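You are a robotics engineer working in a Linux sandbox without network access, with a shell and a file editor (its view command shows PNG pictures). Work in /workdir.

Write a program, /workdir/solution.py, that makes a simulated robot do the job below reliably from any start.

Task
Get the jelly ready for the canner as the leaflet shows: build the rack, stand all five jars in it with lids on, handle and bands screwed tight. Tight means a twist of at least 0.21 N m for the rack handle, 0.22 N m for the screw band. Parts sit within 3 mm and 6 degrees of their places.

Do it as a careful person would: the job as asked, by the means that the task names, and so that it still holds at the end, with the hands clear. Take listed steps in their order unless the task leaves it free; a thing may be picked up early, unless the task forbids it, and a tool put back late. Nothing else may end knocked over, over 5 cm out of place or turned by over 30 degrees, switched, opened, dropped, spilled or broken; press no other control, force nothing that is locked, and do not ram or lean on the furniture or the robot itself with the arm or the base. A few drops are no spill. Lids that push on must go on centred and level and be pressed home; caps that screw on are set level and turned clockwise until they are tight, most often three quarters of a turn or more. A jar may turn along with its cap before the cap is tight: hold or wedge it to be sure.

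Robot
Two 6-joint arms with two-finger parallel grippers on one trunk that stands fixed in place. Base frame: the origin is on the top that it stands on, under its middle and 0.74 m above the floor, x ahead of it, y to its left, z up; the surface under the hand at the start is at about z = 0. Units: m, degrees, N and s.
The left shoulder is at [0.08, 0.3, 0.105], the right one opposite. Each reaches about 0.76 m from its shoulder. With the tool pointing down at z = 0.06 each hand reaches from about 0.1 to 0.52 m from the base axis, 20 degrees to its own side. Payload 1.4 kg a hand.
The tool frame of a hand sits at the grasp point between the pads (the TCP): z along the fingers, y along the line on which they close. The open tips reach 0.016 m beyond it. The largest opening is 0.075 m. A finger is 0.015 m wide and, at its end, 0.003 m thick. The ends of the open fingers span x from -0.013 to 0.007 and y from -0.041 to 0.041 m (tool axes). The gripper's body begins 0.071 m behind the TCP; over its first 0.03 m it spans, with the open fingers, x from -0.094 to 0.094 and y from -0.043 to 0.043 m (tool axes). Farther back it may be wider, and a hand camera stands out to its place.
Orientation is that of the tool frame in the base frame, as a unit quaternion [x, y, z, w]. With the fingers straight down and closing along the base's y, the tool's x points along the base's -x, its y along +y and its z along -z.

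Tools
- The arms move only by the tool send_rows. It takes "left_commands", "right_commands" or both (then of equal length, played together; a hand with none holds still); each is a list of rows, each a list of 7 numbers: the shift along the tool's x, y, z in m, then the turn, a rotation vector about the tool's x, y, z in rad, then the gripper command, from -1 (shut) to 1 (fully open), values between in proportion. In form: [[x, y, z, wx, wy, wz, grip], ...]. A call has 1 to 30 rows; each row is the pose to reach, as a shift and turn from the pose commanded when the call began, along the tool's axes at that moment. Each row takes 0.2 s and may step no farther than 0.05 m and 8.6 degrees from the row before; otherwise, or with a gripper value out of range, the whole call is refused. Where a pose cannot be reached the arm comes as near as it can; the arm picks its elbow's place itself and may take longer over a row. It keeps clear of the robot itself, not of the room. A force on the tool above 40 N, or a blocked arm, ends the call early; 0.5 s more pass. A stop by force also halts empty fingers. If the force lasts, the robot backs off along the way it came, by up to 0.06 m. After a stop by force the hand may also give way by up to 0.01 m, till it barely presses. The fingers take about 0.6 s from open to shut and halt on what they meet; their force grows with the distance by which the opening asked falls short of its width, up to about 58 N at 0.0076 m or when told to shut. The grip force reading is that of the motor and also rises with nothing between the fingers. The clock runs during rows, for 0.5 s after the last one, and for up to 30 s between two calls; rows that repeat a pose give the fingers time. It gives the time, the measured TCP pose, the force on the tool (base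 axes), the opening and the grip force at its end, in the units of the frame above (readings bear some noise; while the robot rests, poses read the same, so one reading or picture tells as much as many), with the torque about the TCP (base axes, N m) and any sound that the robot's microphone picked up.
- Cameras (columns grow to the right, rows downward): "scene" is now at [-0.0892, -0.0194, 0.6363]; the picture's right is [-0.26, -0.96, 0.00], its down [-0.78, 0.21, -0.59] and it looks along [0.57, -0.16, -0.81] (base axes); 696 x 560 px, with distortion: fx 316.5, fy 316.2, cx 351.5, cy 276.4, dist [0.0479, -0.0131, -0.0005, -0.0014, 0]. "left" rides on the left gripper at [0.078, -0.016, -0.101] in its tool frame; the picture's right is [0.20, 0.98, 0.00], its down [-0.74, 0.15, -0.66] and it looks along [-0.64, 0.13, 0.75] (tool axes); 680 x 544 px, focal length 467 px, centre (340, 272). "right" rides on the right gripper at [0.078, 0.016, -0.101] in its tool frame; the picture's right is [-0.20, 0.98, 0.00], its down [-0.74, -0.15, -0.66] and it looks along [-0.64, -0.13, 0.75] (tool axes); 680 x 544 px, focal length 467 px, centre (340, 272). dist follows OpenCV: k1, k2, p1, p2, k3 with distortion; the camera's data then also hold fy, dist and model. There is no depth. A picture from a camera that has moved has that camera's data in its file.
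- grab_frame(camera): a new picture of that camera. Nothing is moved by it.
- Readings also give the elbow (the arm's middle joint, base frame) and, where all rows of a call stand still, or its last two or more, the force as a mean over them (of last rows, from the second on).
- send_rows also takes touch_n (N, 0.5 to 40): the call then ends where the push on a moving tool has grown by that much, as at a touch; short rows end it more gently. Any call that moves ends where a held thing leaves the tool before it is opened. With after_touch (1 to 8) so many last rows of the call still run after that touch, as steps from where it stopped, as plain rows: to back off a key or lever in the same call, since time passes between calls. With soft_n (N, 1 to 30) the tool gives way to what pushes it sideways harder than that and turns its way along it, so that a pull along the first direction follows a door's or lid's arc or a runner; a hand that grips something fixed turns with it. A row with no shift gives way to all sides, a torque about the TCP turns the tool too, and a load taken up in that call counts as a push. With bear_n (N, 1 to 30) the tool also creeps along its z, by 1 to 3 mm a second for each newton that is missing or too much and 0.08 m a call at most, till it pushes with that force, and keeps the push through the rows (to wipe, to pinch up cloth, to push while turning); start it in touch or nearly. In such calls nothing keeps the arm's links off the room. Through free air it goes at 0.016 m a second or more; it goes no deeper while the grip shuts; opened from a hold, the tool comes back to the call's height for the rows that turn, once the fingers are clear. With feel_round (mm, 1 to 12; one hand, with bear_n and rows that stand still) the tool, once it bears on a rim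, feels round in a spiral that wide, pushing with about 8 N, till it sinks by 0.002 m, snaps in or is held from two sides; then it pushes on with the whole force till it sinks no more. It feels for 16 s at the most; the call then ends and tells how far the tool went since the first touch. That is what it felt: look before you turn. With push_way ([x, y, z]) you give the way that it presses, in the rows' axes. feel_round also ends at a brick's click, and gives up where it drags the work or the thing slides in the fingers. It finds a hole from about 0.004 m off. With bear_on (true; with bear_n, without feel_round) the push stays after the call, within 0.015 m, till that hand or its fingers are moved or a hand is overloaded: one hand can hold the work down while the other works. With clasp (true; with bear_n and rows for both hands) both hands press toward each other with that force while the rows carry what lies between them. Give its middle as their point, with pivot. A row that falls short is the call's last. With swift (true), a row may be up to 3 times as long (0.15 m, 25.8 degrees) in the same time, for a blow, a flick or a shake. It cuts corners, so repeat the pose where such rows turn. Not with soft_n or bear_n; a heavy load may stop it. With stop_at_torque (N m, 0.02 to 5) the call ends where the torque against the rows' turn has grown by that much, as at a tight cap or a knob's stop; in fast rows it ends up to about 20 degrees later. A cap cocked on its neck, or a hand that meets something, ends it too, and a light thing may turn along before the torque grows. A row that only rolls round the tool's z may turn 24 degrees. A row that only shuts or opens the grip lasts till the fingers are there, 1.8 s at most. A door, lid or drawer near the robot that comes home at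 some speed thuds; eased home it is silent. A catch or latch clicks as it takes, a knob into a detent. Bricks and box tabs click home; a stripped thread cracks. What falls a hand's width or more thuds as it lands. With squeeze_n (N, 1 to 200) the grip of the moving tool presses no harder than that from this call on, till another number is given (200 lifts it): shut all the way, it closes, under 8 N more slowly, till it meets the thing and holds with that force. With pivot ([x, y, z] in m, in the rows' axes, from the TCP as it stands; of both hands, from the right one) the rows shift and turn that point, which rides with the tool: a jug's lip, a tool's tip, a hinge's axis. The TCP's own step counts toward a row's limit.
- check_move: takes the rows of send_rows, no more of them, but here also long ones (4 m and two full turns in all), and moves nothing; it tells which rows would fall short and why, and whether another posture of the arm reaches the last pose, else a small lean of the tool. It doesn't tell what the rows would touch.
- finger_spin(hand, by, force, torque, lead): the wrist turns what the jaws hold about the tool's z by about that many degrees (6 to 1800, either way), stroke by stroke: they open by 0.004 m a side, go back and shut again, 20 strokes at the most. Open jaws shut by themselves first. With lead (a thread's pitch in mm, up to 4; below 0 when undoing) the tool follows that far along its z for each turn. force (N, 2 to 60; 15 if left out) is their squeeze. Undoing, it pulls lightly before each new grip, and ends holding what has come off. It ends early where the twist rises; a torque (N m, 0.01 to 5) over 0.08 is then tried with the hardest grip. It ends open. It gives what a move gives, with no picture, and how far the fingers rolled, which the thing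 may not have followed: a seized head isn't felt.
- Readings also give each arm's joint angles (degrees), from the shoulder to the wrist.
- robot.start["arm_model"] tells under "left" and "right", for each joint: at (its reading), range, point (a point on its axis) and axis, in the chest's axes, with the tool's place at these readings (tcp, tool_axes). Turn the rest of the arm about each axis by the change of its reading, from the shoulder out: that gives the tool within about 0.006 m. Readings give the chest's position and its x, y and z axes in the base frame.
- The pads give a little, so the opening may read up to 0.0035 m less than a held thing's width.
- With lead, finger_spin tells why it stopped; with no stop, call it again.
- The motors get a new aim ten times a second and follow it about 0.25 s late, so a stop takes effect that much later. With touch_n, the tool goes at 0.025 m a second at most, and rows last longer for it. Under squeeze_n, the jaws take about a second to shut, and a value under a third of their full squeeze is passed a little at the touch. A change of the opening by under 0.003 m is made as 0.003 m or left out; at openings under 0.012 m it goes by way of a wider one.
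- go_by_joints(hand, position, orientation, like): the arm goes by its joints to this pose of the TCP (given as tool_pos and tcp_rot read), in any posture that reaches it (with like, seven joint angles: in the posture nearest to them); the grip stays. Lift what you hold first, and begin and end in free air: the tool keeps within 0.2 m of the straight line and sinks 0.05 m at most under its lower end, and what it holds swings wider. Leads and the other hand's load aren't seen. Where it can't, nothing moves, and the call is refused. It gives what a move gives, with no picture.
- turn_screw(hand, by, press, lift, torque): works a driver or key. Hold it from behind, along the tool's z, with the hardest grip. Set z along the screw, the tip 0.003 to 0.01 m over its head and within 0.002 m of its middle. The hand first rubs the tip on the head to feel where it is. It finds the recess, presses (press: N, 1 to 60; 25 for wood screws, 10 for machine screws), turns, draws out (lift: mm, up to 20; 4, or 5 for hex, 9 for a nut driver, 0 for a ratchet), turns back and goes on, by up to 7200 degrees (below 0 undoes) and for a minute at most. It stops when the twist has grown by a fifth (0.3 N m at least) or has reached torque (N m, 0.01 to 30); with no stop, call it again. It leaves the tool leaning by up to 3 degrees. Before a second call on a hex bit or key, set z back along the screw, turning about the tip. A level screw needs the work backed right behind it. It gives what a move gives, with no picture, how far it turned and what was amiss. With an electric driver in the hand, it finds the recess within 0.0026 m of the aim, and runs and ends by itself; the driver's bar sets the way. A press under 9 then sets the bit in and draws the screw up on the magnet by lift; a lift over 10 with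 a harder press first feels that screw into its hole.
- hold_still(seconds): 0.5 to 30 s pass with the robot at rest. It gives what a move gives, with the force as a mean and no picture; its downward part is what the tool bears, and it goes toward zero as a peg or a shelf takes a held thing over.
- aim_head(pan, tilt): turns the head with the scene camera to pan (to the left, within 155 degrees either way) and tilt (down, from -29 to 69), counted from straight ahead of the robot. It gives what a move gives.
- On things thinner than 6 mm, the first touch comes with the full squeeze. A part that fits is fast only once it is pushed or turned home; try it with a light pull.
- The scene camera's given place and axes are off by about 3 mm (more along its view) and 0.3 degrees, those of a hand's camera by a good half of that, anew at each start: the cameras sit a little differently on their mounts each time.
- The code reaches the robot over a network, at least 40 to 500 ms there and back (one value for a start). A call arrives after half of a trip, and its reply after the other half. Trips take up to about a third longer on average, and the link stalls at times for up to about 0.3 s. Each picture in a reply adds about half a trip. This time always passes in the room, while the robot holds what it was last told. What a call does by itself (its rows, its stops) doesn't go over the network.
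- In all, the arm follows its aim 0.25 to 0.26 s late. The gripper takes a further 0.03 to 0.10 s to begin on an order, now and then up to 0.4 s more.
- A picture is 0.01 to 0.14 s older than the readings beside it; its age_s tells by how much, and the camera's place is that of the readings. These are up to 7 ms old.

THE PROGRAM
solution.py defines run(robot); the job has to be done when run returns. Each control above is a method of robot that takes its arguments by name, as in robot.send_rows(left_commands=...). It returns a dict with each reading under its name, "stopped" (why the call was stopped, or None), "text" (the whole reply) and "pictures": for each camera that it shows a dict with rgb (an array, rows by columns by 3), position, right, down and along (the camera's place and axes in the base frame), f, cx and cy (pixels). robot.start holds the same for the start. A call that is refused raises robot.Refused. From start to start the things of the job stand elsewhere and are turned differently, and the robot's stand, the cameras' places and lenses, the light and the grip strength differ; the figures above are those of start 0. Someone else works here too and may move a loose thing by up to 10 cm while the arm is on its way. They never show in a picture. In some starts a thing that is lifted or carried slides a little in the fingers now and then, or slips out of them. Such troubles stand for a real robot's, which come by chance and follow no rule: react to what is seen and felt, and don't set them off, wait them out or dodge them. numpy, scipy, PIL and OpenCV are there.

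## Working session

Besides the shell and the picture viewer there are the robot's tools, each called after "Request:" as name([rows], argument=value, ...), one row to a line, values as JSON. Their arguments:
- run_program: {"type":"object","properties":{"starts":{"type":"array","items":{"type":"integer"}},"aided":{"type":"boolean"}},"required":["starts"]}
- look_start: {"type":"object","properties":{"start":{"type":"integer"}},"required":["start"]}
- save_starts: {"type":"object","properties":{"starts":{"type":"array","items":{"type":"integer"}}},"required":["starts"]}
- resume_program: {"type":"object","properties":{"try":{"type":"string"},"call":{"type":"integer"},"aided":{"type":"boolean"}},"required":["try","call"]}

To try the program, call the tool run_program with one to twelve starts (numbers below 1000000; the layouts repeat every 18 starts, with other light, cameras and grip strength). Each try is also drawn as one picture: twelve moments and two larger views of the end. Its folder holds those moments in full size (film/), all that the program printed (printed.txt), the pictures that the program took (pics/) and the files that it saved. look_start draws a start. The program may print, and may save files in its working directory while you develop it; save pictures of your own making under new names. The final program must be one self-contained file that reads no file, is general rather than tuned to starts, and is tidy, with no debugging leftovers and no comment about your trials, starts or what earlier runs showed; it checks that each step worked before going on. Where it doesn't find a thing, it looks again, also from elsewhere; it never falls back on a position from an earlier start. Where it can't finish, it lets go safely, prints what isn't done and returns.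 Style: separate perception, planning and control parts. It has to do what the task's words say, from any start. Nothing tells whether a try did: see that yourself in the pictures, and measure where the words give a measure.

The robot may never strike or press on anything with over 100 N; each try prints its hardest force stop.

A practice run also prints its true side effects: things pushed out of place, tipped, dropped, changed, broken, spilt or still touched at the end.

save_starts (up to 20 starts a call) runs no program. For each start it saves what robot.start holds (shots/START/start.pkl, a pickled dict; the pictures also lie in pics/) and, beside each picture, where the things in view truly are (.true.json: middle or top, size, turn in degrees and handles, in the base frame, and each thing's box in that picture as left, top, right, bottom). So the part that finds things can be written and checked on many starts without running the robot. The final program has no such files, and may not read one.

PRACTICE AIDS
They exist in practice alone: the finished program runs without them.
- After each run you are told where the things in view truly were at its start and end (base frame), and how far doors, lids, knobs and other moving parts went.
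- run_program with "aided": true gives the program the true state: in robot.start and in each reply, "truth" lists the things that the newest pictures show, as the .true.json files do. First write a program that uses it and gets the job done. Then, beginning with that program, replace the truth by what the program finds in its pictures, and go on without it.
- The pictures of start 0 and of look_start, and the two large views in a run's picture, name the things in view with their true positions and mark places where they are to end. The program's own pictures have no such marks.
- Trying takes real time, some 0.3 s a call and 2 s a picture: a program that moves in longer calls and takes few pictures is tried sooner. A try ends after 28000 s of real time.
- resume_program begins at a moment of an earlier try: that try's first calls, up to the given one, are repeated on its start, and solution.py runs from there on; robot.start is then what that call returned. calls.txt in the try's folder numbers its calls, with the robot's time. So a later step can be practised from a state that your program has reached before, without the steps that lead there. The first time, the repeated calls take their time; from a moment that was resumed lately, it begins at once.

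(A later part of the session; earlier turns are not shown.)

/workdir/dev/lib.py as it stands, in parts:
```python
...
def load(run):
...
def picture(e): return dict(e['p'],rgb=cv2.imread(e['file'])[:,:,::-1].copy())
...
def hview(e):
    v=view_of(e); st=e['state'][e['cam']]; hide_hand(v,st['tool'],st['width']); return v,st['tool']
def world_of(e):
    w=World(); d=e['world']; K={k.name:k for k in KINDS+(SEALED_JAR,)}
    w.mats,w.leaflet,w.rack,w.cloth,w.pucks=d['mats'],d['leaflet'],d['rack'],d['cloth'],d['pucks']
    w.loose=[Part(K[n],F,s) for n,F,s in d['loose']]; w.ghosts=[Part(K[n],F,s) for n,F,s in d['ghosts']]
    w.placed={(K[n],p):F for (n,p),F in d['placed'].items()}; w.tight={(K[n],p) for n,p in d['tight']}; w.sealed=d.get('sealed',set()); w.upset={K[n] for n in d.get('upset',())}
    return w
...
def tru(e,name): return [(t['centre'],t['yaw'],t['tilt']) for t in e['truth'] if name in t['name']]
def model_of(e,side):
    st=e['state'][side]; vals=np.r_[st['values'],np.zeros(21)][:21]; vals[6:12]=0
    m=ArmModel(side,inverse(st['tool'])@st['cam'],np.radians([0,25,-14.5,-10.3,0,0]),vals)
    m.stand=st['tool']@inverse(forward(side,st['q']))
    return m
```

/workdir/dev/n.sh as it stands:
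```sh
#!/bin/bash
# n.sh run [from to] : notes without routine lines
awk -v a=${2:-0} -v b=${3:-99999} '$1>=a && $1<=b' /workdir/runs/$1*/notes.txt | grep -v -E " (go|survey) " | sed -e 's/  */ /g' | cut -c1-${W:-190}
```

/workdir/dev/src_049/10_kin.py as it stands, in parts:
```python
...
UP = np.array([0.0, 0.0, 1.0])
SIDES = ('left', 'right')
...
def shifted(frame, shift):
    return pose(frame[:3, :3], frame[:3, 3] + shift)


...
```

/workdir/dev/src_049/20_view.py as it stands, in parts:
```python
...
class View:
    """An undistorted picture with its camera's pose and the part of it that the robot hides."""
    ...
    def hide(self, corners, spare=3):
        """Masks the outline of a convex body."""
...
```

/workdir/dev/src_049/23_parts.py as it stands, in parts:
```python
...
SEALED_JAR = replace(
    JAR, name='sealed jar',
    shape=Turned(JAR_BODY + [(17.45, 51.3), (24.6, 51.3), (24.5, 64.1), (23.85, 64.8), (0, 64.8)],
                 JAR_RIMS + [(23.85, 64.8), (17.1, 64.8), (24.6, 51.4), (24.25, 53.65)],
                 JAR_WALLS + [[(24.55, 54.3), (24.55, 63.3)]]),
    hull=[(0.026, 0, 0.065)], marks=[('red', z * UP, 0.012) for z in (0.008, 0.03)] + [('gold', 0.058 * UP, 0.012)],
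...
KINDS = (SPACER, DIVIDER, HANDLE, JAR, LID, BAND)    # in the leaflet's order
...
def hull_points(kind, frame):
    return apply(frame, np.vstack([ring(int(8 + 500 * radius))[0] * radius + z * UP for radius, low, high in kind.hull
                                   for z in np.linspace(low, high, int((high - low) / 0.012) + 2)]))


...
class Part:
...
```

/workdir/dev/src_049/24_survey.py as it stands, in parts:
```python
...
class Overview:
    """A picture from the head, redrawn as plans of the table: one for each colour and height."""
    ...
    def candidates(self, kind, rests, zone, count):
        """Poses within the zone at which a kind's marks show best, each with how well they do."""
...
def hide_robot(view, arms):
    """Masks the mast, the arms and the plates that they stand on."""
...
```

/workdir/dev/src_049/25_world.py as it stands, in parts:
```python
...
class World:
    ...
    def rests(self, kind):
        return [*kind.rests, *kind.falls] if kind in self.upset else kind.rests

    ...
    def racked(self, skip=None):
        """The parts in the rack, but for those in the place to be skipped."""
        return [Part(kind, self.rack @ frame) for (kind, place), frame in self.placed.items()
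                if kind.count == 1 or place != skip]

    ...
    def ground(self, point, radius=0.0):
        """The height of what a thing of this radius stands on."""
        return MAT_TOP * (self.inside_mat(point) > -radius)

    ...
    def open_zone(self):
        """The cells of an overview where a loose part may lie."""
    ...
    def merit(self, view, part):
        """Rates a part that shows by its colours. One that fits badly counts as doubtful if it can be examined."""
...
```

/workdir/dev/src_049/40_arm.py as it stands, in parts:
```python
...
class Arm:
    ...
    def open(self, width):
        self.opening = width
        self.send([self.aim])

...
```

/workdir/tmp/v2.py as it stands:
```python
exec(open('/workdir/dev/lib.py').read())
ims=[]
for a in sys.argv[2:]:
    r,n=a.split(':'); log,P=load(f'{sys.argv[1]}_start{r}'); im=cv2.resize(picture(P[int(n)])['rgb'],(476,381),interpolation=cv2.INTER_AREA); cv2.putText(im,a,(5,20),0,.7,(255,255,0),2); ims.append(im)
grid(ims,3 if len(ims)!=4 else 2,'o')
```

```bash
cd /workdir; awk '$1>=556 && $1<=810' runs/049_start166*/notes.txt | grep -v ' go ' | cut -c1-260 | head -40; cat > tmp/up.py <<'E'
exec(open('/workdir/dev/lib.py').read())
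import types
def scene_view(e):
    v=View(picture(e))
    arms=[types.SimpleNamespace(side=s,model=model_of(e,s),q=e['state'][s]['q'],tool=e['state'][s]['tool']) for s in SIDES]
    hide_robot(v,arms); return v
K={k.name[:3]:k for k in KINDS+(SEALED_JAR,)}
if __name__=='__main__':
    r,s,n,kn=sys.argv[1].split(':'); log,P=load(f'{r}_start{s}'); e=P[int(n)]; kind=K[kn]; w=world_of(e)
    v=scene_view(e) if e['cam']=='scene' else hview(e)[0]
    print([(np.round(np.array(c)*1e3),t) for c,y,t in tru(e,{'jar':'jelly','sea':'jelly'}.get(kn,kind.name))])
    for p in w.racked(): v.hide(hull_points(p.kind,p.frame),2)
    for F,c in Overview(v).candidates(kind,w.rests(kind),w.open_zone(),9):
        p=Part(kind,shifted(F,w.ground(F[:3,3])*UP)); a=(p.middle*1e3).round(),p.upright
        print(*a,'colour %.2f'%c,'merit %.2f'%w.merit(v,p),(p.middle*1e3).round(),p.upright,p.doubtful)
E
python3 tmp/up.py 049:166:66:jar
```

```text
  556 #315 p65 INJECT jar (265,-94,87.6 t5)
  561 #317 p65 SETBACK injected drop follow:3295 < drive:2322 < go:2453 < aim_at:2612 < offer:2707 < put_in:2729 < install:2971 < attempt:3164
  580 #324 p67 plate n=29 moved=(2.4 -1.9 0.4|-0.0 -0.1 -0.2)
  603 #339 p74 survey j(486,39) j(494,237) j(494,117) j_?(89,-155) b(66,154) b(256,-299) b(94,27) b(226,-487) b(130,-393) l(323,231) l(326,144) l(249,229) l(404,59) l(330,57)
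  630 #346 p76 survey j(486,39) j(494,237) j(494,117) b(66,154) b(256,-299) b(94,27) b(226,-487) b(130,-393) l(323,231) l(326,144) l(249,229) l(404,59) l(330,57)
  638 #349 p77 survey j(486,39) j(494,237) j(494,117) b(66,154) b(256,-299) b(94,27) b(226,-487) b(130,-393) l(323,231) l(326,144) l(249,229) l(404,59) l(330,57)
  643 #352 p78 survey j(486,39) j(494,237) j(494,117) j_?(87,-153) b(66,154) b(256,-299) b(94,27) b(226,-487) b(130,-393) l(323,231) l(326,144) l(249,229) l(404,59) l(330,57)
  668 #359 p80 survey j(486,39) j(494,237) j(494,117) b(66,154) b(256,-299) b(94,27) b(226,-487) b(130,-393) l(323,231) l(326,144) l(249,229) l(404,59) l(330,57)
  672 #361 p81 survey j(486,39) j(494,237) j(494,117) b(66,154) b(256,-299) b(94,27) b(226,-487) b(130,-393) l(323,231) l(326,144) l(249,229) l(404,59) l(330,57)
  682 #364 p82 survey j(486,39) j(494,237) j(494,117) b(66,154) b(256,-299) b(94,27) b(226,-487) b(130,-393) l(323,231) l(326,144) l(249,229) l(404,59) l(330,57)
  685 #366 p83 survey j(486,39) j(494,237) j(494,117) b(66,154) b(256,-299) b(94,27) b(226,-487) b(130,-393) l(323,231) l(326,144) l(249,229) l(404,59) l(330,57)
  690 #368 p84 survey j(486,39) j(494,237) j(494,117) b(66,154) b(256,-299) b(94,27) b(226,-487) b(130,-393) l(323,231) l(326,144) l(249,229) l(404,59) l(330,57)
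  694 #370 p85 survey j(486,39) j(494,237) j(494,117) b(66,154) b(256,-299) b(94,27) b(226,-487) b(130,-393) l(323,231) l(326,144) l(249,229) l(404,59) l(330,57)
  697 #372 p86 survey j(486,39) j(494,237) j(494,117) b(66,154) b(256,-299) b(94,27) b(226,-487) b(130,-393) l(323,231) l(326,144) l(249,229) l(404,59) l(330,57)
  705 #374 p87 survey j(486,39) j(494,237) j(494,117) b(66,154) b(256,-299) b(94,27) b(226,-487) b(130,-393) l(323,231) l(326,144) l(249,229) l(404,59) l(330,57)
  708 #376 p88 survey j(486,39) j(494,237) j(494,117) b(66,154) b(256,-299) b(94,27) b(226,-487) b(130,-393) l(323,231) l(326,144) l(249,229) l(404,59) l(330,57)
  713 #378 p89 survey j(486,39) j(494,237) j(494,117) j?(280,-14) b(66,154) b(256,-299) b(94,27) b(226,-487) b(130,-393) l(323,231) l(326,144) l(249,229) l(404,59) l(330,57)
  762 #399 p97 survey j(486,39) j(494,237) j(494,117) b(66,154) b(256,-299) b(94,27) b(226,-487) b(130,-393) l(323,231) l(326,144) l(249,229) l(404,59) l(330,57)
  765 #401 p98 survey j(486,39) j(494,237) j(494,117) b(66,154) b(256,-299) b(94,27) b(226,-487) b(130,-393) l(323,231) l(326,144) l(249,229) l(404,59) l(330,57)
  770 #403 p99 survey j(486,39) j(494,237) j(494,117) b(66,154) b(256,-299) b(94,27) b(226,-487) b(130,-393) l(323,231) l(326,144) l(249,229) l(404,59) l(330,57)
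  774 #405 p100 survey j(486,39) j(494,237) j(494,117) b(66,154) b(256,-299) b(94,27) b(226,-487) b(130,-393) l(323,231) l(326,144) l(249,229) l(404,59) l(330,57)
  777 #407 p101 survey j(486,39) j(494,237) j(494,117) b(66,154) b(256,-299) b(94,27) b(226,-487) b(130,-393) l(323,231) l(326,144) l(249,229) l(404,59) l(330,57)
  784 #409 p102 survey j(486,39) j(494,237) j(494,117) b(66,154) b(256,-299) b(94,27) b(226,-487) b(130,-393) l(323,231) l(326,144) l(249,229) l(404,59) l(330,57)
  787 #411 p103 survey j(486,39) j(494,237) j(494,117) b(66,154) b(256,-299) b(94,27) b(226,-487) b(130,-393) l(323,231) l(326,144) l(249,229) l(404,59) l(330,57)
  791 #413 p104 survey j(486,39) j(494,237) j(494,117) b(66,154) b(256,-299) b(94,27) b(226,-487) b(130,-393) l(323,231) l(326,144) l(249,229) l(404,59) l(330,57)
  796 #415 p105 survey j(486,39) j(494,237) j(494,117) b(66,154) b(256,-299) b(94,27) b(226,-487) b(130,-393) l(323,231) l(326,144) l(249,229) l(404,59) l(330,57)
  800 #417 p106 survey j(486,39) j(494,237) j(494,117) b(66,154) b(256,-299) b(94,27) b(226,-487) b(130,-393) l(323,231) l(326,144) l(249,229) l(404,59) l(330,57)
  804 #419 p107 survey j(486,39) j(494,237) j(500,117) j(494,117) b(66,154) b(256,-299) b(94,27) b(226,-487) b(130,-393) l(323,231) l(326,144) l(249,229) l(404,59) l(330,57)
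  804 #419 p107 HOP jar right grip0 lean30 from (486,39,8.0 t0) to 1 (299,-146,6.0 t0) cost 1.6 q[ 38  45 -33 -42  -1  -1]
[(array([497., 236.,  39.]), 0), (array([494., 114.,  39.]), 0), (array([487.,  36.,  39.]), 0), (array([309., -70.,  37.]), 0), (array([  84., -158.,   26.]), 90)]
[  83. -155.   31.] True colour 0.56 merit 0.61 [  89. -155.   26.] False True
[503. 240.  34.] False colour 0.53 merit 0.59 [494. 237.  39.] True False
[495. 117.  39.] True colour 0.52 merit 0.59 [494. 117.  39.] True False
[485.  35.  39.] True colour 0.51 merit 0.60 [486.  38.  39.] True False
[ 393. -600.   26.] False colour 0.17 merit 0.29 [ 387. -601.   31.] True False
[ 285. -600.   26.] False colour 0.12 merit 0.10 [ 285. -601.   31.] True True
[ 510. -600.   26.] False colour 0.09 merit 0.36 [ 491. -603.   31.] True False
[278. -30.  26.] False colour 0.04 merit 0.42 [268. -17.  31.] True False
[ -27. -313.   26.] False colour 0.02 merit 0.29 [ -48. -314.   26.] False True
```

```bash
cd /workdir; W=170 dev/n.sh 049_start167 | awk '/INJECT/{f=1} f' | grep -E 'INJECT|SETBACK|fallen|HOP band|locate band|set down|TURN|DRAG|SEATED band' | head -70
```

```text
 266 #121 p35 INJECT handle (296,-50,31.4 t18)
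 270 #123 p35 SETBACK injected drop follow:3295 < drive:2322 < go:2453 < set_down:2574 < install:2969 < attempt:3164
 318 #144 p44 fallen handle spot=[193.0 -46.0 12.6] (292,-45,16.2 t92) fit=0.58 share=0.73 over=False T[han -2,+2 z-5 y-91 t91]
 400 #160 p47 set down (204,114,-0.2 t3) T[han +2,+1 z0 y69 t2]
 455 #194 p55 TURNING left deg=140.00 q=[-23.2 13.0 -6.3 -13.1 -7.7 -50.4]
 825 #416 p95 SETBACK the jar is not where it was take:2505 < install:2963 < attempt:3164
 868 #437 p105 fallen jar spot=[512.1 555.9 27.4] (511,555,9.7 t0) fit=0.72 share=0.80 over=False T[jel -2,+1 z8 y-12 t0]
 1127 #578 p139 HOP band left grip0 lean-0 from (64,535,0.0 t0) to 3 (383,105,62.0 t0) cost 0.2 q[ 89 7 33 -40 0 -1]
 1135 #580 p140 locate band fit=0.63 (63,548,0.1 t0) moved=(-1.7 12.6 0.1|0.4 -0.2 0.0) T[ban -2,+1 z0 y25 t0]
 1137 #582 p141 locate band fit=0.66 (63,548,0.4 t1) moved=(0.1 0.5 0.2|0.5 -0.1 0.0) T[ban -2,+1 z0 y25 t0]
 1155 #590 p143 SETBACK the lid doesn't sit well offer:2712 < put_in:2729 < install:2971 < attempt:3164
 1167 #596 p144 set down (250,58,0.5 t0) T[ban -1,+2 z0 y-115 t0]
 1249 #632 p154 HOP band left grip0 lean-0 from (137,-68,0.0 t0) to 3 (382,106,62.0 t0) cost 1.4 q[-78 36 -8 -28 0 2]
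 1255 #634 p155 locate band fit=0.73 (135,-65,-0.3 t0) moved=(-2.5 2.6 -0.3|-0.1 0.0 0.0) T[ban +114,+123 z0 y-115 t0]
 1257 #636 p156 locate band fit=0.75 (135,-66,-0.1 t0) moved=(0.8 -0.7 0.2|0.1 -0.3 0.0) T[ban +114,+124 z0 y-115 t0]
 1343 #691 p169 SEATED band place=3 off=(-0.1 -0.1 0.6|-0.0 -0.0 0.0) T[ban -133,-47 z0 y-115 t0] T[jel +0,+2 z6 y137 t0]
 1343 #691 p169 TURNING left deg=90.00 q=[-30.3 34.0 -19.2 -14.8 0.0 -7.7]
 1520 #796 p186 HOP band left grip0 lean-0 from (243,329,8.0 t0) to 4 (425,168,62.0 t0) cost 1.5 q[ 11 -5 43 -38 0 -9]
 1529 #799 p187 locate band fit=0.72 (239,331,8.9 t1) moved=(-3.5 2.1 0.9|0.5 -0.8 0.0) T[ban -1,+2 z8 y34 t0]
 1531 #801 p188 locate band fit=0.71 (239,332,9.2 t1) moved=(-0.2 0.3 0.3|0.5 -0.6 -0.0) T[ban -1,+1 z8 y34 t0]
 1543 #806 p188 INJECT band (424,171,98.9 t10)
 1550 #808 p188 SETBACK injected drop follow:3295 < drive:2322 < go:2453 < aim_at:2612 < offer:2707 < put_in:2729 < install:2971 < attempt:3164
 1610 #829 p196 fallen band spot=[503.5 223.2 -0.6] (510,222,12.3 t178) fit=0.74 share=0.26 over=False T[ban -2,+2 z0 y165 t180]
 1622 #830 p196 HOP band left grip0 lean-10 from (250,56,0.0 t0) to 0 (376,231,62.0 t0) cost 1.9 q[-56 31 3 -24 -2 14]
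 1633 #833 p197 locate band fit=0.59 (249,57,-0.2 t0) moved=(-1.4 1.2 -0.2|-0.3 0.1 0.0) T[ban +0,+1 z0 y-115 t0]
 1635 #835 p198 locate band fit=0.68 (249,57,2.1 t1) moved=(0.6 -0.2 2.3|1.1 -0.7 0.0) T[ban -0,+1 z0 y-115 t0]
 1738 #900 p214 SEATED band place=0 off=(-1.0 1.1 1.9|0.0 -0.1 0.0) T[ban -2,+1 z62 y52 t0] T[jel -2,+1 z6 y-16 t0]
 1738 #900 p214 TURNING left deg=80.00 q=[-5.8 7.6 17.0 -24.6 0.0 -112.4]
 1946 #1025 p235 HOP band left grip0 lean10 from (232,-144,8.0 t0) to 4 (424,169,62.0 t0) cost 1.9 q[-69 51 -36 -25 0 1]
 1956 #1028 p236 locate band fit=0.72 (231,-144,7.1 t0) moved=(-1.0 0.2 -0.9|0.3 -0.1 0.0) T[ban +145,+376 z57 y-98 t0]
 1957 #1030 p237 locate band fit=0.74 (231,-144,7.2 t0) moved=(-0.2 -0.4 0.1|0.0 -0.2 0.0) T[ban +145,+376 z57 y-98 t0]
 2072 #1103 p253 SEATED band place=4 off=(0.7 1.1 0.9|-0.1 -0.1 0.0) T[ban -49,+62 z57 y-98 t0] T[jel -1,+2 z6 y137 t0]
 2072 #1103 p253 TURNING left deg=90.00 q=[-13.0 27.1 -8.7 -18.5 -0.0 -79.8]
 2159 #1150 p261 INJECT sealed jar (209,3,78.7 t48)
 2165 #1152 p261 SETBACK injected drop follow:3295 < drive:2322 < go:2453 < tighten_band:3071 < attempt:3164
 2215 #1172 p270 fallen sealed jar spot=[119.8 28.4 29.5] (143,6,25.0 t90) fit=0.69 share=0.70 over=False T[jel +2,+0 z-11 y47 t90]
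 2287 #1189 p273 set down (179,158,2.1 t1) T[jel +4,-3 z0 y-102 t1]
 2447 #1285 p287 HOP band right grip0 lean-0 from (149,-196,0.0 t0) to None (190,101,0.0 t0) cost 5.1 q[ 38 -18 55 -37 0 38]
 2470 #1289 p288 locate band fit=0.84 (146,-196,0.4 t0) moved=(-3.0 0.1 0.4|-0.2 -0.3 0.0) T[ban +230,+428 z57 y-98 t0]
 2471 #1291 p289 locate band fit=0.82 (146,-196,1.0 t0) moved=(-0.3 0.2 0.6|-0.0 -0.4 0.0) T[ban +230,+428 z57 y-98 t0]
 2489 #1298 p290 set down (190,101,0.2 t0) T[ban +186,+131 z57 y-98 t0]
 2493 #1302 p291 HOP band left grip0 lean-10 from (190,101,0.0 t0) to 2 (306,120,62.0 t0) cost 2.0 q[-58 17 23 -30 0 2]
 2517 #1309 p292 locate band fit=0.65 (189,103,0.3 t0) moved=(-0.9 1.9 0.3|0.1 -0.1 0.0) T[ban -0,+0 z0 y-157 t0]
 2519 #1311 p293 locate band fit=0.66 (189,102,1.1 t1) moved=(-0.3 -1.3 0.9|0.3 0.5 -0.0) T[ban +0,+1 z0 y-157 t0]
 2547 #1329 p297 SEATED band place=2 off=(3.6 2.3 1.5|0.1 -0.1 -0.0) T[ban -0,+5 z62 y151 t0] T[jel -0,+5 z6 y-112 t0]
 2547 #1329 p297 TURNING left deg=70.00 q=[-44.1 21.5 1.9 -15.7 -6.3 38.9]
 2742 #1451 p316 SETBACK no band is within reach install:2959 < attempt:3164
 2830 #1482 p329 fallen band spot=[487.8 231.7 14.0] (506,222,6.1 t7) fit=0.59 share=0.36 over=False T[ban +3,+1 z0 y165 t180]
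 2846 #1483 p329 HOP band left grip0 lean20 from (506,222,6.1 t7) to 1 (302,202,62.0 t0) cost 7.8 q[ -8 29 2 -55 5 -3]
 2859 #1486 p330 locate band fit=0.40 (507,222,6.8 t8) moved=(0.9 0.1 0.6|-0.2 -0.5 0.6) T[ban +2,+1 z0 y165 t180]
 2859 #1486 p330 SETBACK the band is not where it was take:2505 < install:2963 < attempt:3164
 2920 #1502 p336 SETBACK no band is within reach install:2959 < attempt:3164
 2974 #1516 p342 HOP band left grip0 lean20 from (505,224,0.0 t0) to 1 (302,202,62.0 t0) cost 8.9 q[-10 33 -4 -50 0 0]
 2988 #1519 p343 locate band fit=0.42 (509,224,0.8 t2) moved=(4.0 0.3 0.8|-0.8 1.4 -0.1) T[ban -1,+0 z0 y165 t180]
 2988 #1519 p343 SETBACK the band is not where it was take:2505 < install:2963 < attempt:3164
 3049 #1535 p349 HOP band left grip0 lean20 from (504,219,0.0 t0) to 1 (302,202,62.0 t0) cost 10.1 q[-10 33 -4 -50 0 0]
 3064 #1538 p350 locate band fit=0.47 (508,223,0.6 t0) moved=(4.3 3.4 0.6|0.2 -0.1 0.0) T[ban -0,+1 z0 y165 t180]
 3066 #1540 p351 locate band fit=0.45 (507,223,1.4 t1) moved=(-1.2 -0.1 0.8|-0.3 0.4 -0.0) T[ban +1,+1 z0 y165 t180]
 3132 #1582 p366 SETBACK the band has swivelled in the fingers put_in:2732 < install:2971 < attempt:3164
 3151 #1591 p367 set down (185,112,26.7 t93) T[ban +8,-5 z-1 y-1 t114]
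 3189 #1604 p370 HOP band right grip0 lean-90 from (182,116,24.6 t90) to None (360,-54,32.6 t90) cost 21.6 q[ 69 41 -21 -20 0 69]
 3230 #1608 p371 locate band fit=0.34 (201,108,25.0 t90) moved=(19.7 -8.1 0.4|0.0 0.5 -4.1) 
 3230 #1608 p371 SETBACK the band is not where it was take:2505 < install:2963 < attempt:3164
 3275 #1615 p374 HOP band left grip0 lean-10 from (212,106,0.0 t0) to 1 (304,198,62.0 t0) cost 2.7 q[-60 16 24 -32 -5 29]
 3287 #1619 p375 locate band fit=0.59 (206,108,-0.9 t12) moved=(-5.6 1.7 -0.9|-10.1 -6.6 0.3) 
 3290 #1621 p376 locate band fit=0.48 (205,107,-1.0 t13) moved=(-1.7 -0.5 -0.2|-0.4 -0.5 0.7) 
 3340 #1652 p387 SETBACK the place for the band is out of reach over:2555 < aim_at:2610 < offer:2707 < put_in:2729 < install:2971 < attempt:3164
 3356 #1658 p388 set down (159,12,-5.0 t1) T[ban +1,+0 z-1 y-14 t174]
 3380 #1668 p391 HOP band left grip0 lean-10 from (160,11,0.0 t0) to 1 (303,200,62.0 t0) cost 3.9 q[-69 31 3 -24 2 -9]
 3402 #1670 p392 locate band fit=0.63 (160,10,4.8 t12) moved=(-0.1 -0.8 4.8|-10.9 -6.0 -0.1) T[ban +2,-0 z0 y-14 t180]
```

```bash
cd /workdir; for r in 168 169; do echo == $r; W=200 dev/n.sh 049_start$r | awk '/INJECT lid/{f=1} f' | grep -E 'INJECT|SETBACK|fallen|HOP lid|locate lid|set down|TURN OVER|DRAG|dragged|on lid|LAG|SHORT' | head -42; done
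```

```text
== 168
 1378 #781 p160 INJECT lid (434,-232,166.5 t15)
 1384 #783 p160 SETBACK injected drop follow:3295 < drive:2322 < go:2453 < aim_at:2612 < offer:2707 < put_in:2729 < install:2971 < attempt:3164
 1438 #804 p169 fallen lid spot=[545.4 -401.9 11.0] (561,-408,0.2 t177) fit=0.81 share=0.93 over=False T[lid -3,-1 z0 y-63 t180]
 1453 #805 p169 HOP lid right grip0 lean40 from (254,255,19.0 t0) to 3 (330,-192,68.0 t0) cost 4.9 q[ 71 46 -22 -64 1 1]
 1464 #808 p170 locate lid fit=0.84 (252,257,22.1 t1) moved=(-2.0 2.0 3.1|1.0 -0.3 -0.0) T[lid -5,-4 z17 y-90 t0]
 1466 #810 p171 locate lid fit=0.84 (251,256,21.5 t1) moved=(-0.5 -0.8 -0.5|0.5 -0.2 -0.0) T[lid -4,-3 z17 y-90 t0]
 1498 #830 p174 HOP lid right grip0 lean40 from (329,254,19.0 t0) to 4 (408,-195,68.0 t0) cost 5.8 q[ 65 55 -38 -57 3 4]
 1505 #833 p175 locate lid fit=0.62 (328,258,21.1 t1) moved=(-1.3 4.3 2.1|-0.6 0.5 -0.0) T[lid -6,-5 z17 y-90 t0]
 1507 #835 p176 locate lid fit=0.78 (327,256,21.6 t1) moved=(-1.2 -2.7 0.5|0.6 -0.2 -0.0) T[lid -5,-3 z17 y-90 t0]
 1538 #857 p180 SETBACK no lid is within reach install:2959 < attempt:3164
 1589 #866 p183 HOP lid right grip0 lean20 from (553,-399,11.0 t0) to 0 (434,-123,68.0 t0) cost 4.5 q[-11 45 -25 -40 0 -1]
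 1594 #868 p184 locate lid fit=0.64 (560,-408,-0.8 t179) moved=(6.8 -9.4 -11.8|0.0 -179.5 0.0) T[lid -1,-1 z0 y-63 t180]
 1594 #868 p184 SETBACK the lid lies otherwise than it seemed to take:2508 < install:2963 < attempt:3164
 1609 #874 p187 SETBACK no lid is within reach install:2959 < attempt:3164
 1694 #895 p197 fallen lid spot=[556.4 -407.5 3.0] (560,-408,-0.5 t177) fit=0.83 share=0.92 over=False T[lid -2,-1 z0 y-63 t180]
 1708 #896 p197 SETBACK no lid is within reach install:2959 < attempt:3164
 1868 #941 p212 fallen lid spot=[85.8 302.9 75.0] (85,302,73.6 t151) fit=0.54 share=0.97 over=False T[lid +288,-374 z66 y-65 t0]
 1882 #943 p212 SETBACK no lid is within reach install:2959 < attempt:3164
 1991 #977 p225 fallen lid spot=[79.8 233.1 63.0] (79,236,66.4 t108) fit=0.51 share=0.97 over=False T[lid +227,-354 z66 y-85 t0]
 1991 #977 p225 fallen lid spot=[80.8 265.1 31.0] (79,263,31.9 t95) fit=0.53 share=0.98 over=False T[lid +227,-379 z66 y-85 t0]
 1991 #977 p225 fallen lid spot=[86.8 297.1 79.0] (82,296,74.9 t30) fit=0.63 share=0.96 over=False T[lid +225,-413 z66 y-85 t0]
 2010 #979 p225 SETBACK no lid is within reach install:2959 < attempt:3164
 2855 #1530 p328 INJECT sealed jar (363,-181,179.0 t35)
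 2862 #1532 p328 SETBACK injected drop follow:3295 < drive:2322 < go:2453 < tighten_band:3071 < attempt:3164
 2905 #1553 p337 fallen sealed jar spot=[329.8 -191.5 38.8] (340,-187,17.9 t24) fit=0.57 share=0.46 over=False T[jel -8,-1 z13 y-175 t23]
 2960 #1574 p344 SETBACK the sealed jar or its place doesn't show aim_at:2625 < offer:2707 < put_in:2729 < install:2971 < attempt:3164
 2974 #1581 p345 set down (141,-42,-5.1 t2) T[jel -8,-9 z-1 y-98 t3]
 3131 #1681 p367 fallen lid spot=[603.6 -761.7 3.0] (596,-757,4.2 t23) fit=0.58 share=0.96 over=False T[lid -38,+348 z0 y-63 t180]
 3143 #1682 p367 SETBACK no lid is within reach install:2959 < attempt:3164
 3222 #1710 p379 fallen lid spot=[78.3 233.1 63.0] (78,240,67.3 t155) fit=0.52 share=0.97 over=False T[lid +228,-356 z65 y-144 t0]
 3222 #1710 p379 fallen lid spot=[79.3 274.1 23.0] (90,276,37.2 t103) fit=0.53 share=0.98 over=False T[lid +215,-391 z65 y-144 t0]
 3238 #1712 p379 SETBACK no lid is within reach install:2959 < attempt:3164
 3318 #1742 p391 fallen lid spot=[81.3 229.5 67.0] (80,234,67.8 t102) fit=0.50 share=0.97 over=False T[lid +226,-350 z65 y-144 t0]
 3318 #1742 p391 fallen lid spot=[86.3 297.5 79.0] (87,290,80.5 t29) fit=0.57 share=0.96 over=False T[lid +219,-405 z65 y-144 t0]
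 3334 #1744 p391 SETBACK no lid is within reach install:2959 < attempt:3164
 3414 #1773 p403 fallen lid spot=[60.9 390.1 27.0] (58,390,26.9 t14) fit=0.61 share=0.87 over=False T[lid +315,-465 z65 y-111 t0]
 3428 #1775 p403 HOP lid left grip0 lean0 from (58,390,26.9 t14) to None (327,79,19.0 t0) cost 11.3 q[ 85 -16 51 -23 -7 -18]
 3435 #1777 p404 locate lid fit=0.16 (49,383,27.1 t14) moved=(-9.6 -6.5 0.3|0.0 0.0 -0.0) T[lid +257,-498 z65 y-144 t0]
 3435 #1777 p404 SETBACK the lid is not where it was take:2505 < install:2963 < attempt:3164
 3520 #1809 p416 fallen lid spot=[80.9 228.5 67.0] (81,230,71.8 t101) fit=0.51 share=0.98 over=False T[lid +225,-346 z65 y-144 t0]
 3520 #1809 p416 fallen lid spot=[85.9 296.5 79.0] (86,291,82.4 t176) fit=0.55 share=0.89 over=False T[lid +220,-406 z65 y-144 t0]
 3520 #1809 p416 fallen lid spot=[79.9 277.5 19.0] (77,271,23.9 t101) fit=0.47 share=0.97 over=False T[lid +229,-385 z65 y-144 t0]
== 169
 1072 #558 p127 INJECT lid (245,-261,96.5 t5)
 1078 #560 p127 SETBACK injected drop follow:3295 < drive:2322 < go:2453 < aim_at:2612 < offer:2707 < put_in:2729 < install:2971 < attempt:3164
 1099 #567 p129 HOP lid right grip0 lean-0 from (220,-256,68.0 t0) to 0 (167,-198,68.0 t0) cost 3.2 q[ 4 -17 39 -22 0 47]
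 1139 #571 p130 locate lid fit=0.52 (231,-275,11.0 t0) moved=(11.1 -18.8 -57.0|0.1 0.2 0.0) T[lid -49,-11 z-2 y-121 t20]
 1139 #571 p130 SETBACK the lid is not where it was take:2505 < install:2963 < attempt:3164
 1190 #579 p133 HOP lid right grip0 lean30 from (321,204,19.0 t0) to 1 (219,-256,68.0 t0) cost 4.7 q[ 61 53 -39 -43 -9 -17]
 1200 #582 p134 locate lid fit=0.75 (323,205,19.4 t1) moved=(2.7 1.5 0.4|0.6 -0.0 -0.0) T[lid -1,-2 z17 y-90 t0]
 1202 #584 p135 locate lid fit=0.81 (323,206,19.6 t1) moved=(-0.5 0.3 0.3|0.8 0.2 -0.0) T[lid -1,-3 z17 y-90 t0]
 1243 #607 p138 DRAG right (177,-293,25.4 t150) shift=[-26.8 -64.7 0.0] T[lid +6,-6 z-2 y-121 t19]
 1258 #611 p138 LAG by=[0.8 4.9 4.2 -7.1 0.9 1.3]
 1258 #611 p138 on lid tip=[157.3 -278.1 27.1] force=[3.7 -7.9 32.8] T[lid +6,-6 z-2 y-120 t19]
 1262 #612 p138 LAG by=[-1.4 1.9 0.1 -10.3 7.7 4.6]
 1262 #612 p138 dragged tip=[134.5 -319.2 42.4] force=[6.7 9.4 14.4]
 1262 #612 p138 SETBACK a pose is out of the right arm's reach pass_through:2310 < move:2318 < drag:2593 < rescue:3116 < install:2956 < attempt:3164
 1278 #619 p141 DRAG right (177,-293,25.4 t150) shift=[-26.8 -64.7 0.0] T[lid +6,-6 z-2 y-120 t19]
 1328 #624 p141 LAG by=[0.8 5.0 4.3 -7.4 0.9 1.5]
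 1328 #624 p141 on lid tip=[157.8 -278.6 28.4] force=[3.5 -6.5 33.0] T[lid +5,-6 z-2 y-120 t19]
 1332 #625 p141 LAG by=[-1.6 2.1 0.0 -10.5 7.7 4.4]
 1332 #625 p141 dragged tip=[135.4 -319.0 43.5] force=[4.9 10.8 15.9]
 1332 #625 p141 SETBACK a pose is out of the right arm's reach pass_through:2310 < move:2318 < drag:2593 < rescue:3116 < install:2956 < attempt:3164
 1346 #631 p144 DRAG right (176,-293,25.4 t150) shift=[-26.8 -64.7 0.0] T[lid +6,-6 z-2 y-120 t19]
 1397 #636 p144 LAG by=[1.0 5.1 4.3 -7.4 0.9 1.5]
 1397 #636 p144 on lid tip=[158.2 -277.5 28.1] force=[3.8 -10.6 34.0] T[lid +6,-6 z-2 y-120 t19]
 1401 #637 p144 LAG by=[-1.3 1.9 0.3 -10.9 7.5 4.5]
 1401 #637 p144 dragged tip=[135.2 -319.1 44.2] force=[5.1 10.7 15.1]
 1401 #637 p144 SETBACK a pose is out of the right arm's reach pass_through:2310 < move:2318 < drag:2593 < rescue:3116 < install:2956 < attempt:3164
 1422 #647 p147 DRAG right (176,-293,25.4 t150) shift=[-26.8 -64.7 0.0] T[lid +6,-6 z-2 y-120 t19]
 1473 #652 p147 LAG by=[0.2 5.2 3.8 -6.9 0.4 0.0]
 1473 #652 p147 on lid tip=[156.8 -275.5 26.4] force=[4.9 -6.1 30.9] T[lid +5,-5 z-2 y-120 t19]
 1477 #653 p147 LAG by=[-1.5 2.2 -0.0 -10.5 7.4 4.1]
 1477 #653 p147 dragged tip=[133.7 -316.5 43.4] force=[5.0 9.8 15.2]
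 1477 #653 p147 SETBACK a pose is out of the right arm's reach pass_through:2310 < move:2318 < drag:2593 < rescue:3116 < install:2956 < attempt:3164
 1493 #660 p150 DRAG right (176,-293,25.4 t150) shift=[-26.8 -64.7 0.0] T[lid +6,-6 z-2 y-120 t19]
 1542 #665 p150 LAG by=[0.2 3.9 3.3 -6.4 0.2 -0.4]
 1542 #665 p150 on lid tip=[152.6 -275.1 23.4] force=[8.5 -2.8 26.2] T[lid +5,-5 z-2 y-119 t18]
 1546 #666 p150 LAG by=[-1.9 2.3 -0.3 -10.9 7.4 3.1]
 1546 #666 p150 dragged tip=[128.9 -313.7 45.7] force=[6.8 10.5 15.8]
 1546 #666 p150 SETBACK a pose is out of the right arm's reach pass_through:2310 < move:2318 < drag:2593 < rescue:3116 < install:2956 < attempt:3164
 1564 #674 p153 DRAG right (175,-292,25.4 t150) shift=[-26.8 -64.7 0.0] T[lid +5,-6 z-2 y-119 t18]
 1612 #679 p153 LAG by=[0.6 4.0 3.0 -6.5 0.5 0.8]
 1612 #679 p153 on lid tip=[150.4 -273.2 24.6] force=[3.0 -7.9 24.9] T[lid +4,-6 z-2 y-121 t18]
 1617 #680 p153 LAG by=[-1.6 1.9 0.0 -10.6 6.8 1.0]
```

```bash
cd /workdir; python3 tmp/v2.py 049 168:183 168:184 168:169 169:129 169:137 169:138
```

```text
(no output)
```

View /workdir/tmp/o.png

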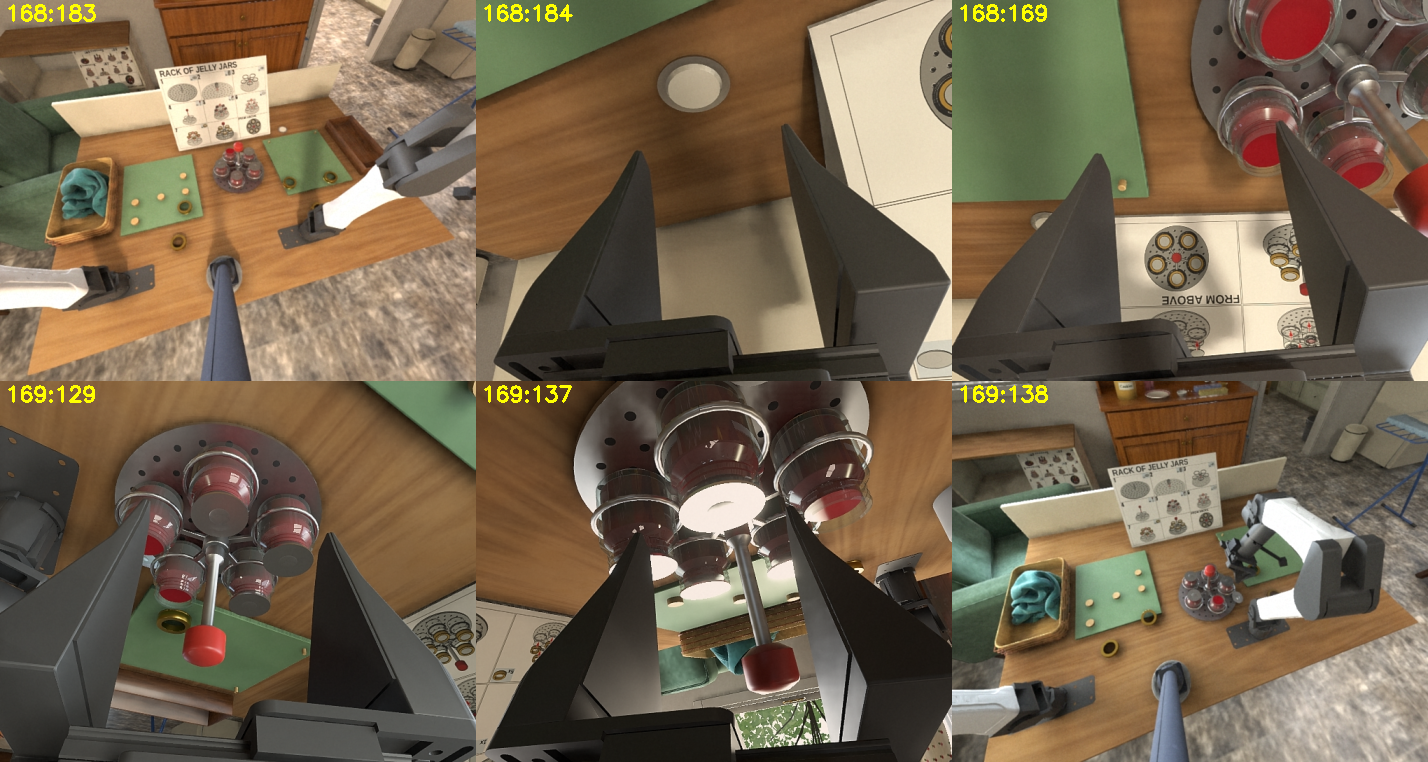

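```bash
cd /workdir; cat tmp/drops.py; python3 tmp/drops.py '04[5-9]' | cut -c1-170 | tail -70
```

```text
exec(open('/workdir/dev/lib.py').read())
import re
for f in sorted(glob.glob('/workdir/runs/'+(sys.argv[1] if len(sys.argv)>1 else '04[46]')+'*/notes.txt')):
    run=f.split('/')[-2]; L=open(f).read().split('\n'); log=None
    for i,l in enumerate(L):
        if ' HOP ' in l: kind=re.search(r'HOP (sealed jar|\w+)',l)[1]
        if ' LIFT ' in l: kind='sealed jar'
        if ' shut ' in l: ts=float(l.split()[0])
        if ' stopped ' in l and 'SETBACK' not in l and 'left the tool' in l:
            if log is None: log=pickle.load(open(f[:-9]+'log.pkl','rb'))
            t,_,p=l.split()[:3]; p=int(p[1:]); at=np.array(re.findall(r'\((-?\d+),(-?\d+),(\S+) t',l)[-1],float)/1e3
            name={'jar':'jelly','sealed jar':'jelly'}.get(kind,kind)
            rack=log[p-1]['world']['rack'][:3,3]; best=[]
            before=[np.array(x['centre']) for e in log[max(p-25,0):p] for x in (e['truth'] or []) if name in x['name']]
            for e in log[p:p+12]:
                for x in (e['truth'] or []):
                    if name in x['name']:
                        new=min([np.linalg.norm(np.array(x['centre'])-b) for b in before],default=1)
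                        best.append((new<0.003,distance(x['centre'],at),x))
            x=min(best,key=lambda b:b[:2])[2] if best else None
            where=re.findall(r'(\w+):\d+',L[i+1])[2:7] if 'SETBACK' in L[i+1] else ''
            print(run[:3],run[9:],t,kind,'dt%.0f'%(float(t)-ts),'tool z%.0f r%.0f'%(at[2]*1e3,distance(at,rack)*1e3),'->', x and 'r%.0f z%.0f tilt%d d%.0f'%(distance(x['centre'],rack)*1e3,x['centre'][2]*1e3,x['tilt'],distance(x['centre'],at)*1e3),'p%d'%p,' '.join(where))
046 129 285 handle dt8 tool z178 r1 -> r53 z38 tilt110 d54 p41 pass_through move aim_at offer put_in
046 130 263 handle dt2 tool z130 r130 -> r5 z121 tilt2 d126 p35 pass_through move lift install attempt
046 130 771 jar dt4 tool z158 r169 -> r179 z39 tilt0 d14 p77 drive go aim_at offer put_in
046 130 3011 sealed jar dt20 tool z154 r116 -> r119 z35 tilt11 d10 p330 drive go aim_at offer put_in
046 133 2077 sealed jar dt2 tool z109 r71 -> r67 z80 tilt4 d4 p249 pass_through move lift tighten_band attempt
046 134 897 jar dt2 tool z103 r407 -> r68 z37 tilt0 d460 p98 pass_through move lift install attempt
046 134 2248 sealed jar dt20 tool z140 r127 -> r125 z26 tilt90 d29 p271 drive go aim_at offer put_in
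046 134 2848 lid dt24 tool z167 r72 -> r124 z2 tilt0 d58 p335 drive go set_down recover attempt
046 135 636 jar dt4 tool z92 r155 -> r163 z31 tilt0 d31 p70 drive go aim_at offer put_in
046 135 1432 sealed jar dt2 tool z116 r67 -> r63 z79 tilt3 d5 p162 pass_through move lift tighten_band attempt
046 135 2065 sealed jar dt8 tool z161 r137 -> r231 z26 tilt90 d133 p234 drive go tighten_band attempt
046 137 1720 sealed jar dt3 tool z106 r65 -> r68 z82 tilt3 d3 p175 pass_through move lift tighten_band attempt
047 129 1948 sealed jar dt2 tool z104 r68 -> r175 z54 tilt14 d238 p239 pass_through move lift tighten_band attempt
047 129 2102 sealed jar dt5 tool z150 r131 -> r142 z26 tilt90 d100 p254 drive go aim_at offer put_in
047 130 2506 sealed jar dt3 tool z121 r69 -> r194 z132 tilt35 d233 p265 pass_through move lift tighten_band attempt
047 130 2692 sealed jar dt23 tool z186 r96 -> r154 z26 tilt90 d58 p280 drive go aim_at offer put_in
047 132 3218 band dt2 tool z43 r348 -> r253 z7 tilt0 d245 p377 pass_through move lift install attempt
047 134 922 lid dt5 tool z94 r206 -> r241 z18 tilt158 d52 p104 drive go aim_at offer put_in
047 134 3366 sealed jar dt3 tool z112 r62 -> r61 z37 tilt0 d1 p396 pass_through move lift tighten_band attempt
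047 134 3972 lid dt6 tool z174 r52 -> r106 z7 tilt20 d67 p457 drive go aim_at offer put_in
047 135 807 jar dt2 tool z97 r382 -> r376 z35 tilt12 d7 p91 pass_through move lift install attempt
047 135 1799 band dt4 tool z81 r155 -> r172 z12 tilt13 d25 p203 drive go aim_at offer put_in
047 136 379 handle dt9 tool z98 r90 -> r107 z27 tilt70 d26 p44 drive go set_down install attempt
047 136 1662 handle dt6 tool z79 r189 -> r193 z16 tilt91 d4 p181 drive go set_down install attempt
047 143 2110 sealed jar dt2 tool z127 r196 -> r190 z31 tilt0 d7 p239 withdraw recover attempt
048 146 713 jar dt5 tool z100 r197 -> r234 z46 tilt30 d51 p80 drive go set_down install attempt
048 146 1291 lid dt11 tool z99 r66 -> r70 z70 tilt0 d17 p131 feel_down lay_on offer put_in install
048 146 1672 sealed jar dt3 tool z114 r66 -> r69 z37 tilt0 d4 p175 pass_through move lift tighten_band attempt
048 147 138 spacer dt4 tool z44 r136 -> r132 z9 tilt90 d11 p24 drive go set_down install attempt
048 147 871 jar dt5 tool z104 r320 -> r349 z39 tilt0 d29 p102 drive go set_down install attempt
048 148 1080 lid dt14 tool z119 r154 -> r3582 z-719 tilt71 d3432 p110 drive go aim_at offer put_in
048 154 537 jar dt4 tool z112 r197 -> r248 z39 tilt0 d60 p71 drive go aim_at aim_at offer
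048 154 1244 lid dt2 tool z30 r178 -> r162 z2 tilt180 d33 p150 pass_through move lift turn_over rescue
048 155 308 handle dt5 tool z154 r99 -> r82 z36 tilt107 d94 p45 drive go aim_at aim_at offer
048 157 1309 lid dt66 tool z22 r185 -> r189 z2 tilt180 d5 p135 
048 157 1520 lid dt210 tool z20 r189 -> r201 z2 tilt180 d11 p149 
048 157 2593 sealed jar dt3 tool z33 r174 -> r66 z37 tilt0 d124 p251 pass_through move lift turn_over rescue
048 157 2699 sealed jar dt2 tool z32 r170 -> r66 z37 tilt0 d121 p262 pass_through move lift turn_over rescue
048 157 2863 sealed jar dt2 tool z36 r172 -> r66 z37 tilt0 d121 p283 pass_through move lift turn_over rescue
048 157 2964 sealed jar dt103 tool z22 r177 -> r66 z37 tilt0 d126 p294 
049 164 588 jar dt5 tool z155 r173 -> r205 z39 tilt0 d36 p67 follow drive go aim_at offer
049 164 1861 sealed jar dt21 tool z131 r111 -> r206 z26 tilt90 d98 p208 follow drive go aim_at offer
049 164 2147 sealed jar dt6 tool z162 r70 -> r69 z54 tilt50 d43 p238 follow drive go tighten_band attempt
049 166 3628 sealed jar dt2 tool z116 r60 -> r68 z78 tilt4 d26 p530 follow pass_through move lift install
```

```bash
cd /workdir; cat dev/src/20_view.py | sed -n 1,130p
```

```text
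# ---------------------------------------------------------------------------
# Perception: pictures and the rack plate
# ---------------------------------------------------------------------------

PLATE_RADIUS, PLATE_TOP = 0.104, 0.006
PLATE_HOLES = np.array([radius * heading(2 * np.pi * k / count)
                        for radius, count in ((0.028, 10), (0.048, 15), (0.068, 20), (0.088, 25))
                        for k in range(count)])
TABLE_SPOTS = np.stack(np.meshgrid(np.arange(-0.04, 0.56, 0.01), np.arange(-0.5, 0.5, 0.01), [0.0]), -1)[:, :, 0]

# Log ratios of red and of blue to green, counted from those of the table's wood.
COLOURS = {'wood': (0.02, 0), 'mat': (-0.51, 0.16), 'steel': (-0.29, 0.36), 'jelly': (0.18, 0.3),
           'knob': (0.72, 0.28), 'gold': (-0.14, -0.25), 'cloth': (-0.8, 0.45)}


class View:
    """An undistorted picture with its camera's pose and the part of it that the robot hides."""

    def __init__(self, picture, frame=None):
        self.rgb = np.ascontiguousarray(picture['rgb'])
        self.focal = picture['f']
        self.centre = np.array([picture['cx'], picture['cy']]) - 0.5
        self.matrix = np.array([[self.focal, 0, self.centre[0]], [0, self.focal, self.centre[1]], [0, 0, 1]])
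        self.hidden = np.zeros(self.rgb.shape[:2], np.uint8)
        if 'dist' in picture:
            lens = self.matrix.copy()
            lens[1, 1] = picture['fy']
            self.rgb, shown = (cv2.undistort(image, lens, np.array(picture['dist'], float), None, self.matrix)
                               for image in (self.rgb, 255 - self.hidden))
            self.hidden = cv2.dilate((shown < 255).view(np.uint8), np.ones((5, 5)))
        self.told = pose(nearest_rotation([picture[k] for k in ('right', 'down', 'along')]), picture['position'])
        self.frame = self.told if frame is None else frame

    @property
    def eye(self):
        return self.frame[:3, 3]

    @cached_property
    def slopes(self):
        """The colour structure tensor (xx, xy, yy) of the picture's log tones."""
        tone = np.log(cv2.GaussianBlur(self.rgb.astype(np.float32), (0, 0), 0.7) + 30)
        du, dv = (cv2.Sobel(tone, cv2.CV_32F, *order) / 4 for order in ((1, 0), (0, 1)))
        return np.dstack([(du * du).sum(2), (du * dv).sum(2), (dv * dv).sum(2)])

    @cached_property
    def chroma(self):
        tones = np.log(cv2.GaussianBlur(self.rgb.astype(np.float32), (0, 0), 0.6) + 4)
        return tones[..., [0, 2]] - tones[..., 1:2]

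    @cached_property
    def wood(self):
        """The chroma of the table in this picture, which tells the camera's colour cast."""
        pixels = self.project(TABLE_SPOTS)
        table = sample(self.chroma, pixels)[self.shows(pixels)]
        wood = table[(table[:, 0] > 0.12) & (table[:, 1] < -0.25) & (table[:, 0] - table[:, 1] > 0.5)]
        return np.median(wood, 0) if len(wood) > 20 else np.array([0.3, -0.42])

    @cached_property
    def shares(self):
        """For each colour, how much each pixel has of it."""
        chroma = self.chroma - self.wood
        likeness = np.array([np.exp(-np.sum((chroma - c) ** 2, -1) / 0.03) for c in COLOURS.values()], np.float32)
        shares = dict(zip(COLOURS, likeness / (likeness.sum(0) + 1e-3)))
        return dict(shares, red=shares['jelly'] + shares['knob'])

    def copy(self):
        """The same picture with a mask of its own."""
        twin = copy.copy(self)
        twin.hidden = self.hidden.copy()
        return twin

    def project(self, points):
        local = (np.asarray(points, float) - self.eye) @ self.frame[:3, :3]
        return local[..., :2] / np.maximum(local[..., 2:], 1e-3) * self.focal + self.centre

    def rays(self, pixels):
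        flat = (np.asarray(pixels, float) - self.centre) / self.focal
        return np.concatenate([flat, np.ones(flat.shape[:-1] + (1,))], -1) @ self.frame[:3, :3].T

    def on_level(self, pixels, height):
        rays = self.rays(pixels)
        return self.eye + rays * (height - self.eye[2]) / np.minimum(rays[..., 2:], -1e-3)

    def shows(self, pixels, border=3):
        rows, columns = self.hidden.shape
        u, v = pixels[..., 0], pixels[..., 1]
        inside = (u > border) & (v > border) & (u < columns - 1 - border) & (v < rows - 1 - border)
        return inside & (self.hidden[np.where(inside, v, 0).astype(int), np.where(inside, u, 0).astype(int)] == 0)

    def hide(self, corners, spare=3):
        """Masks the outline of a convex body."""
        ahead = corners[(corners - self.eye) @ self.frame[:3, 2] > 0.004]
        if len(ahead) > 2:
            hull = cv2.convexHull(np.clip(self.project(ahead), -9000, 9000).round().astype(np.int32))
            cv2.fillConvexPoly(self.hidden, hull, 1)
            cv2.polylines(self.hidden, [hull], True, 1, 2 * spare + 1)


def sample(image, pixels):
    grid = np.asarray(pixels, np.float32).reshape(-1, pixels.shape[-2], 2)
    values = cv2.remap(image, grid, None, cv2.INTER_LINEAR, borderMode=cv2.BORDER_REPLICATE)
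    return values.reshape(pixels.shape[:-1] + image.shape[2:])


def dark_spots(view):
    """Centres of small dark grey ellipses, in pixels."""
    grey = cv2.GaussianBlur(view.rgb.astype(np.float32).mean(2), (0, 0), 0.8)
    ground = cv2.morphologyEx(grey, cv2.MORPH_CLOSE, cv2.getStructuringElement(cv2.MORPH_ELLIPSE, (31, 31)))
    count, labels, boxes, centres = cv2.connectedComponentsWithStats((grey < 0.8 * ground).astype(np.uint8))
    spots = []
    for label in range(1, count):
        left, top, wide, high, area = boxes[label]
        if not 14 < area < 700:
            continue
        patch = labels[top:top + high, left:left + wide] == label
        thin, long = np.linalg.eigvalsh(np.cov(np.nonzero(patch)))
        colour = view.rgb[top:top + high, left:left + wide][patch].mean(0)
        if long < 8 * thin and area > 3.8 * np.pi * np.sqrt(thin * long) and np.ptp(colour) < 0.42 * colour.max():
            spots.append(centres[label])
    spots = np.reshape(spots, (-1, 2))
    return spots[view.shows(spots, 8)]


def grow_hole_match(seen, placed, seed):
    """Extends a match of two holes to all seen ones. Returns which fit, and their holes."""
    holes = cKDTree(PLATE_HOLES[:, :2])
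    for reach in (0.04, 0.06, 0.09, 0.3, 0.3):
        miss, index = holes.query(placed)
        use = (miss < 0.004) & (np.linalg.norm(seen - seen[seed], axis=1) < reach)
        if use.sum() < 6:
```

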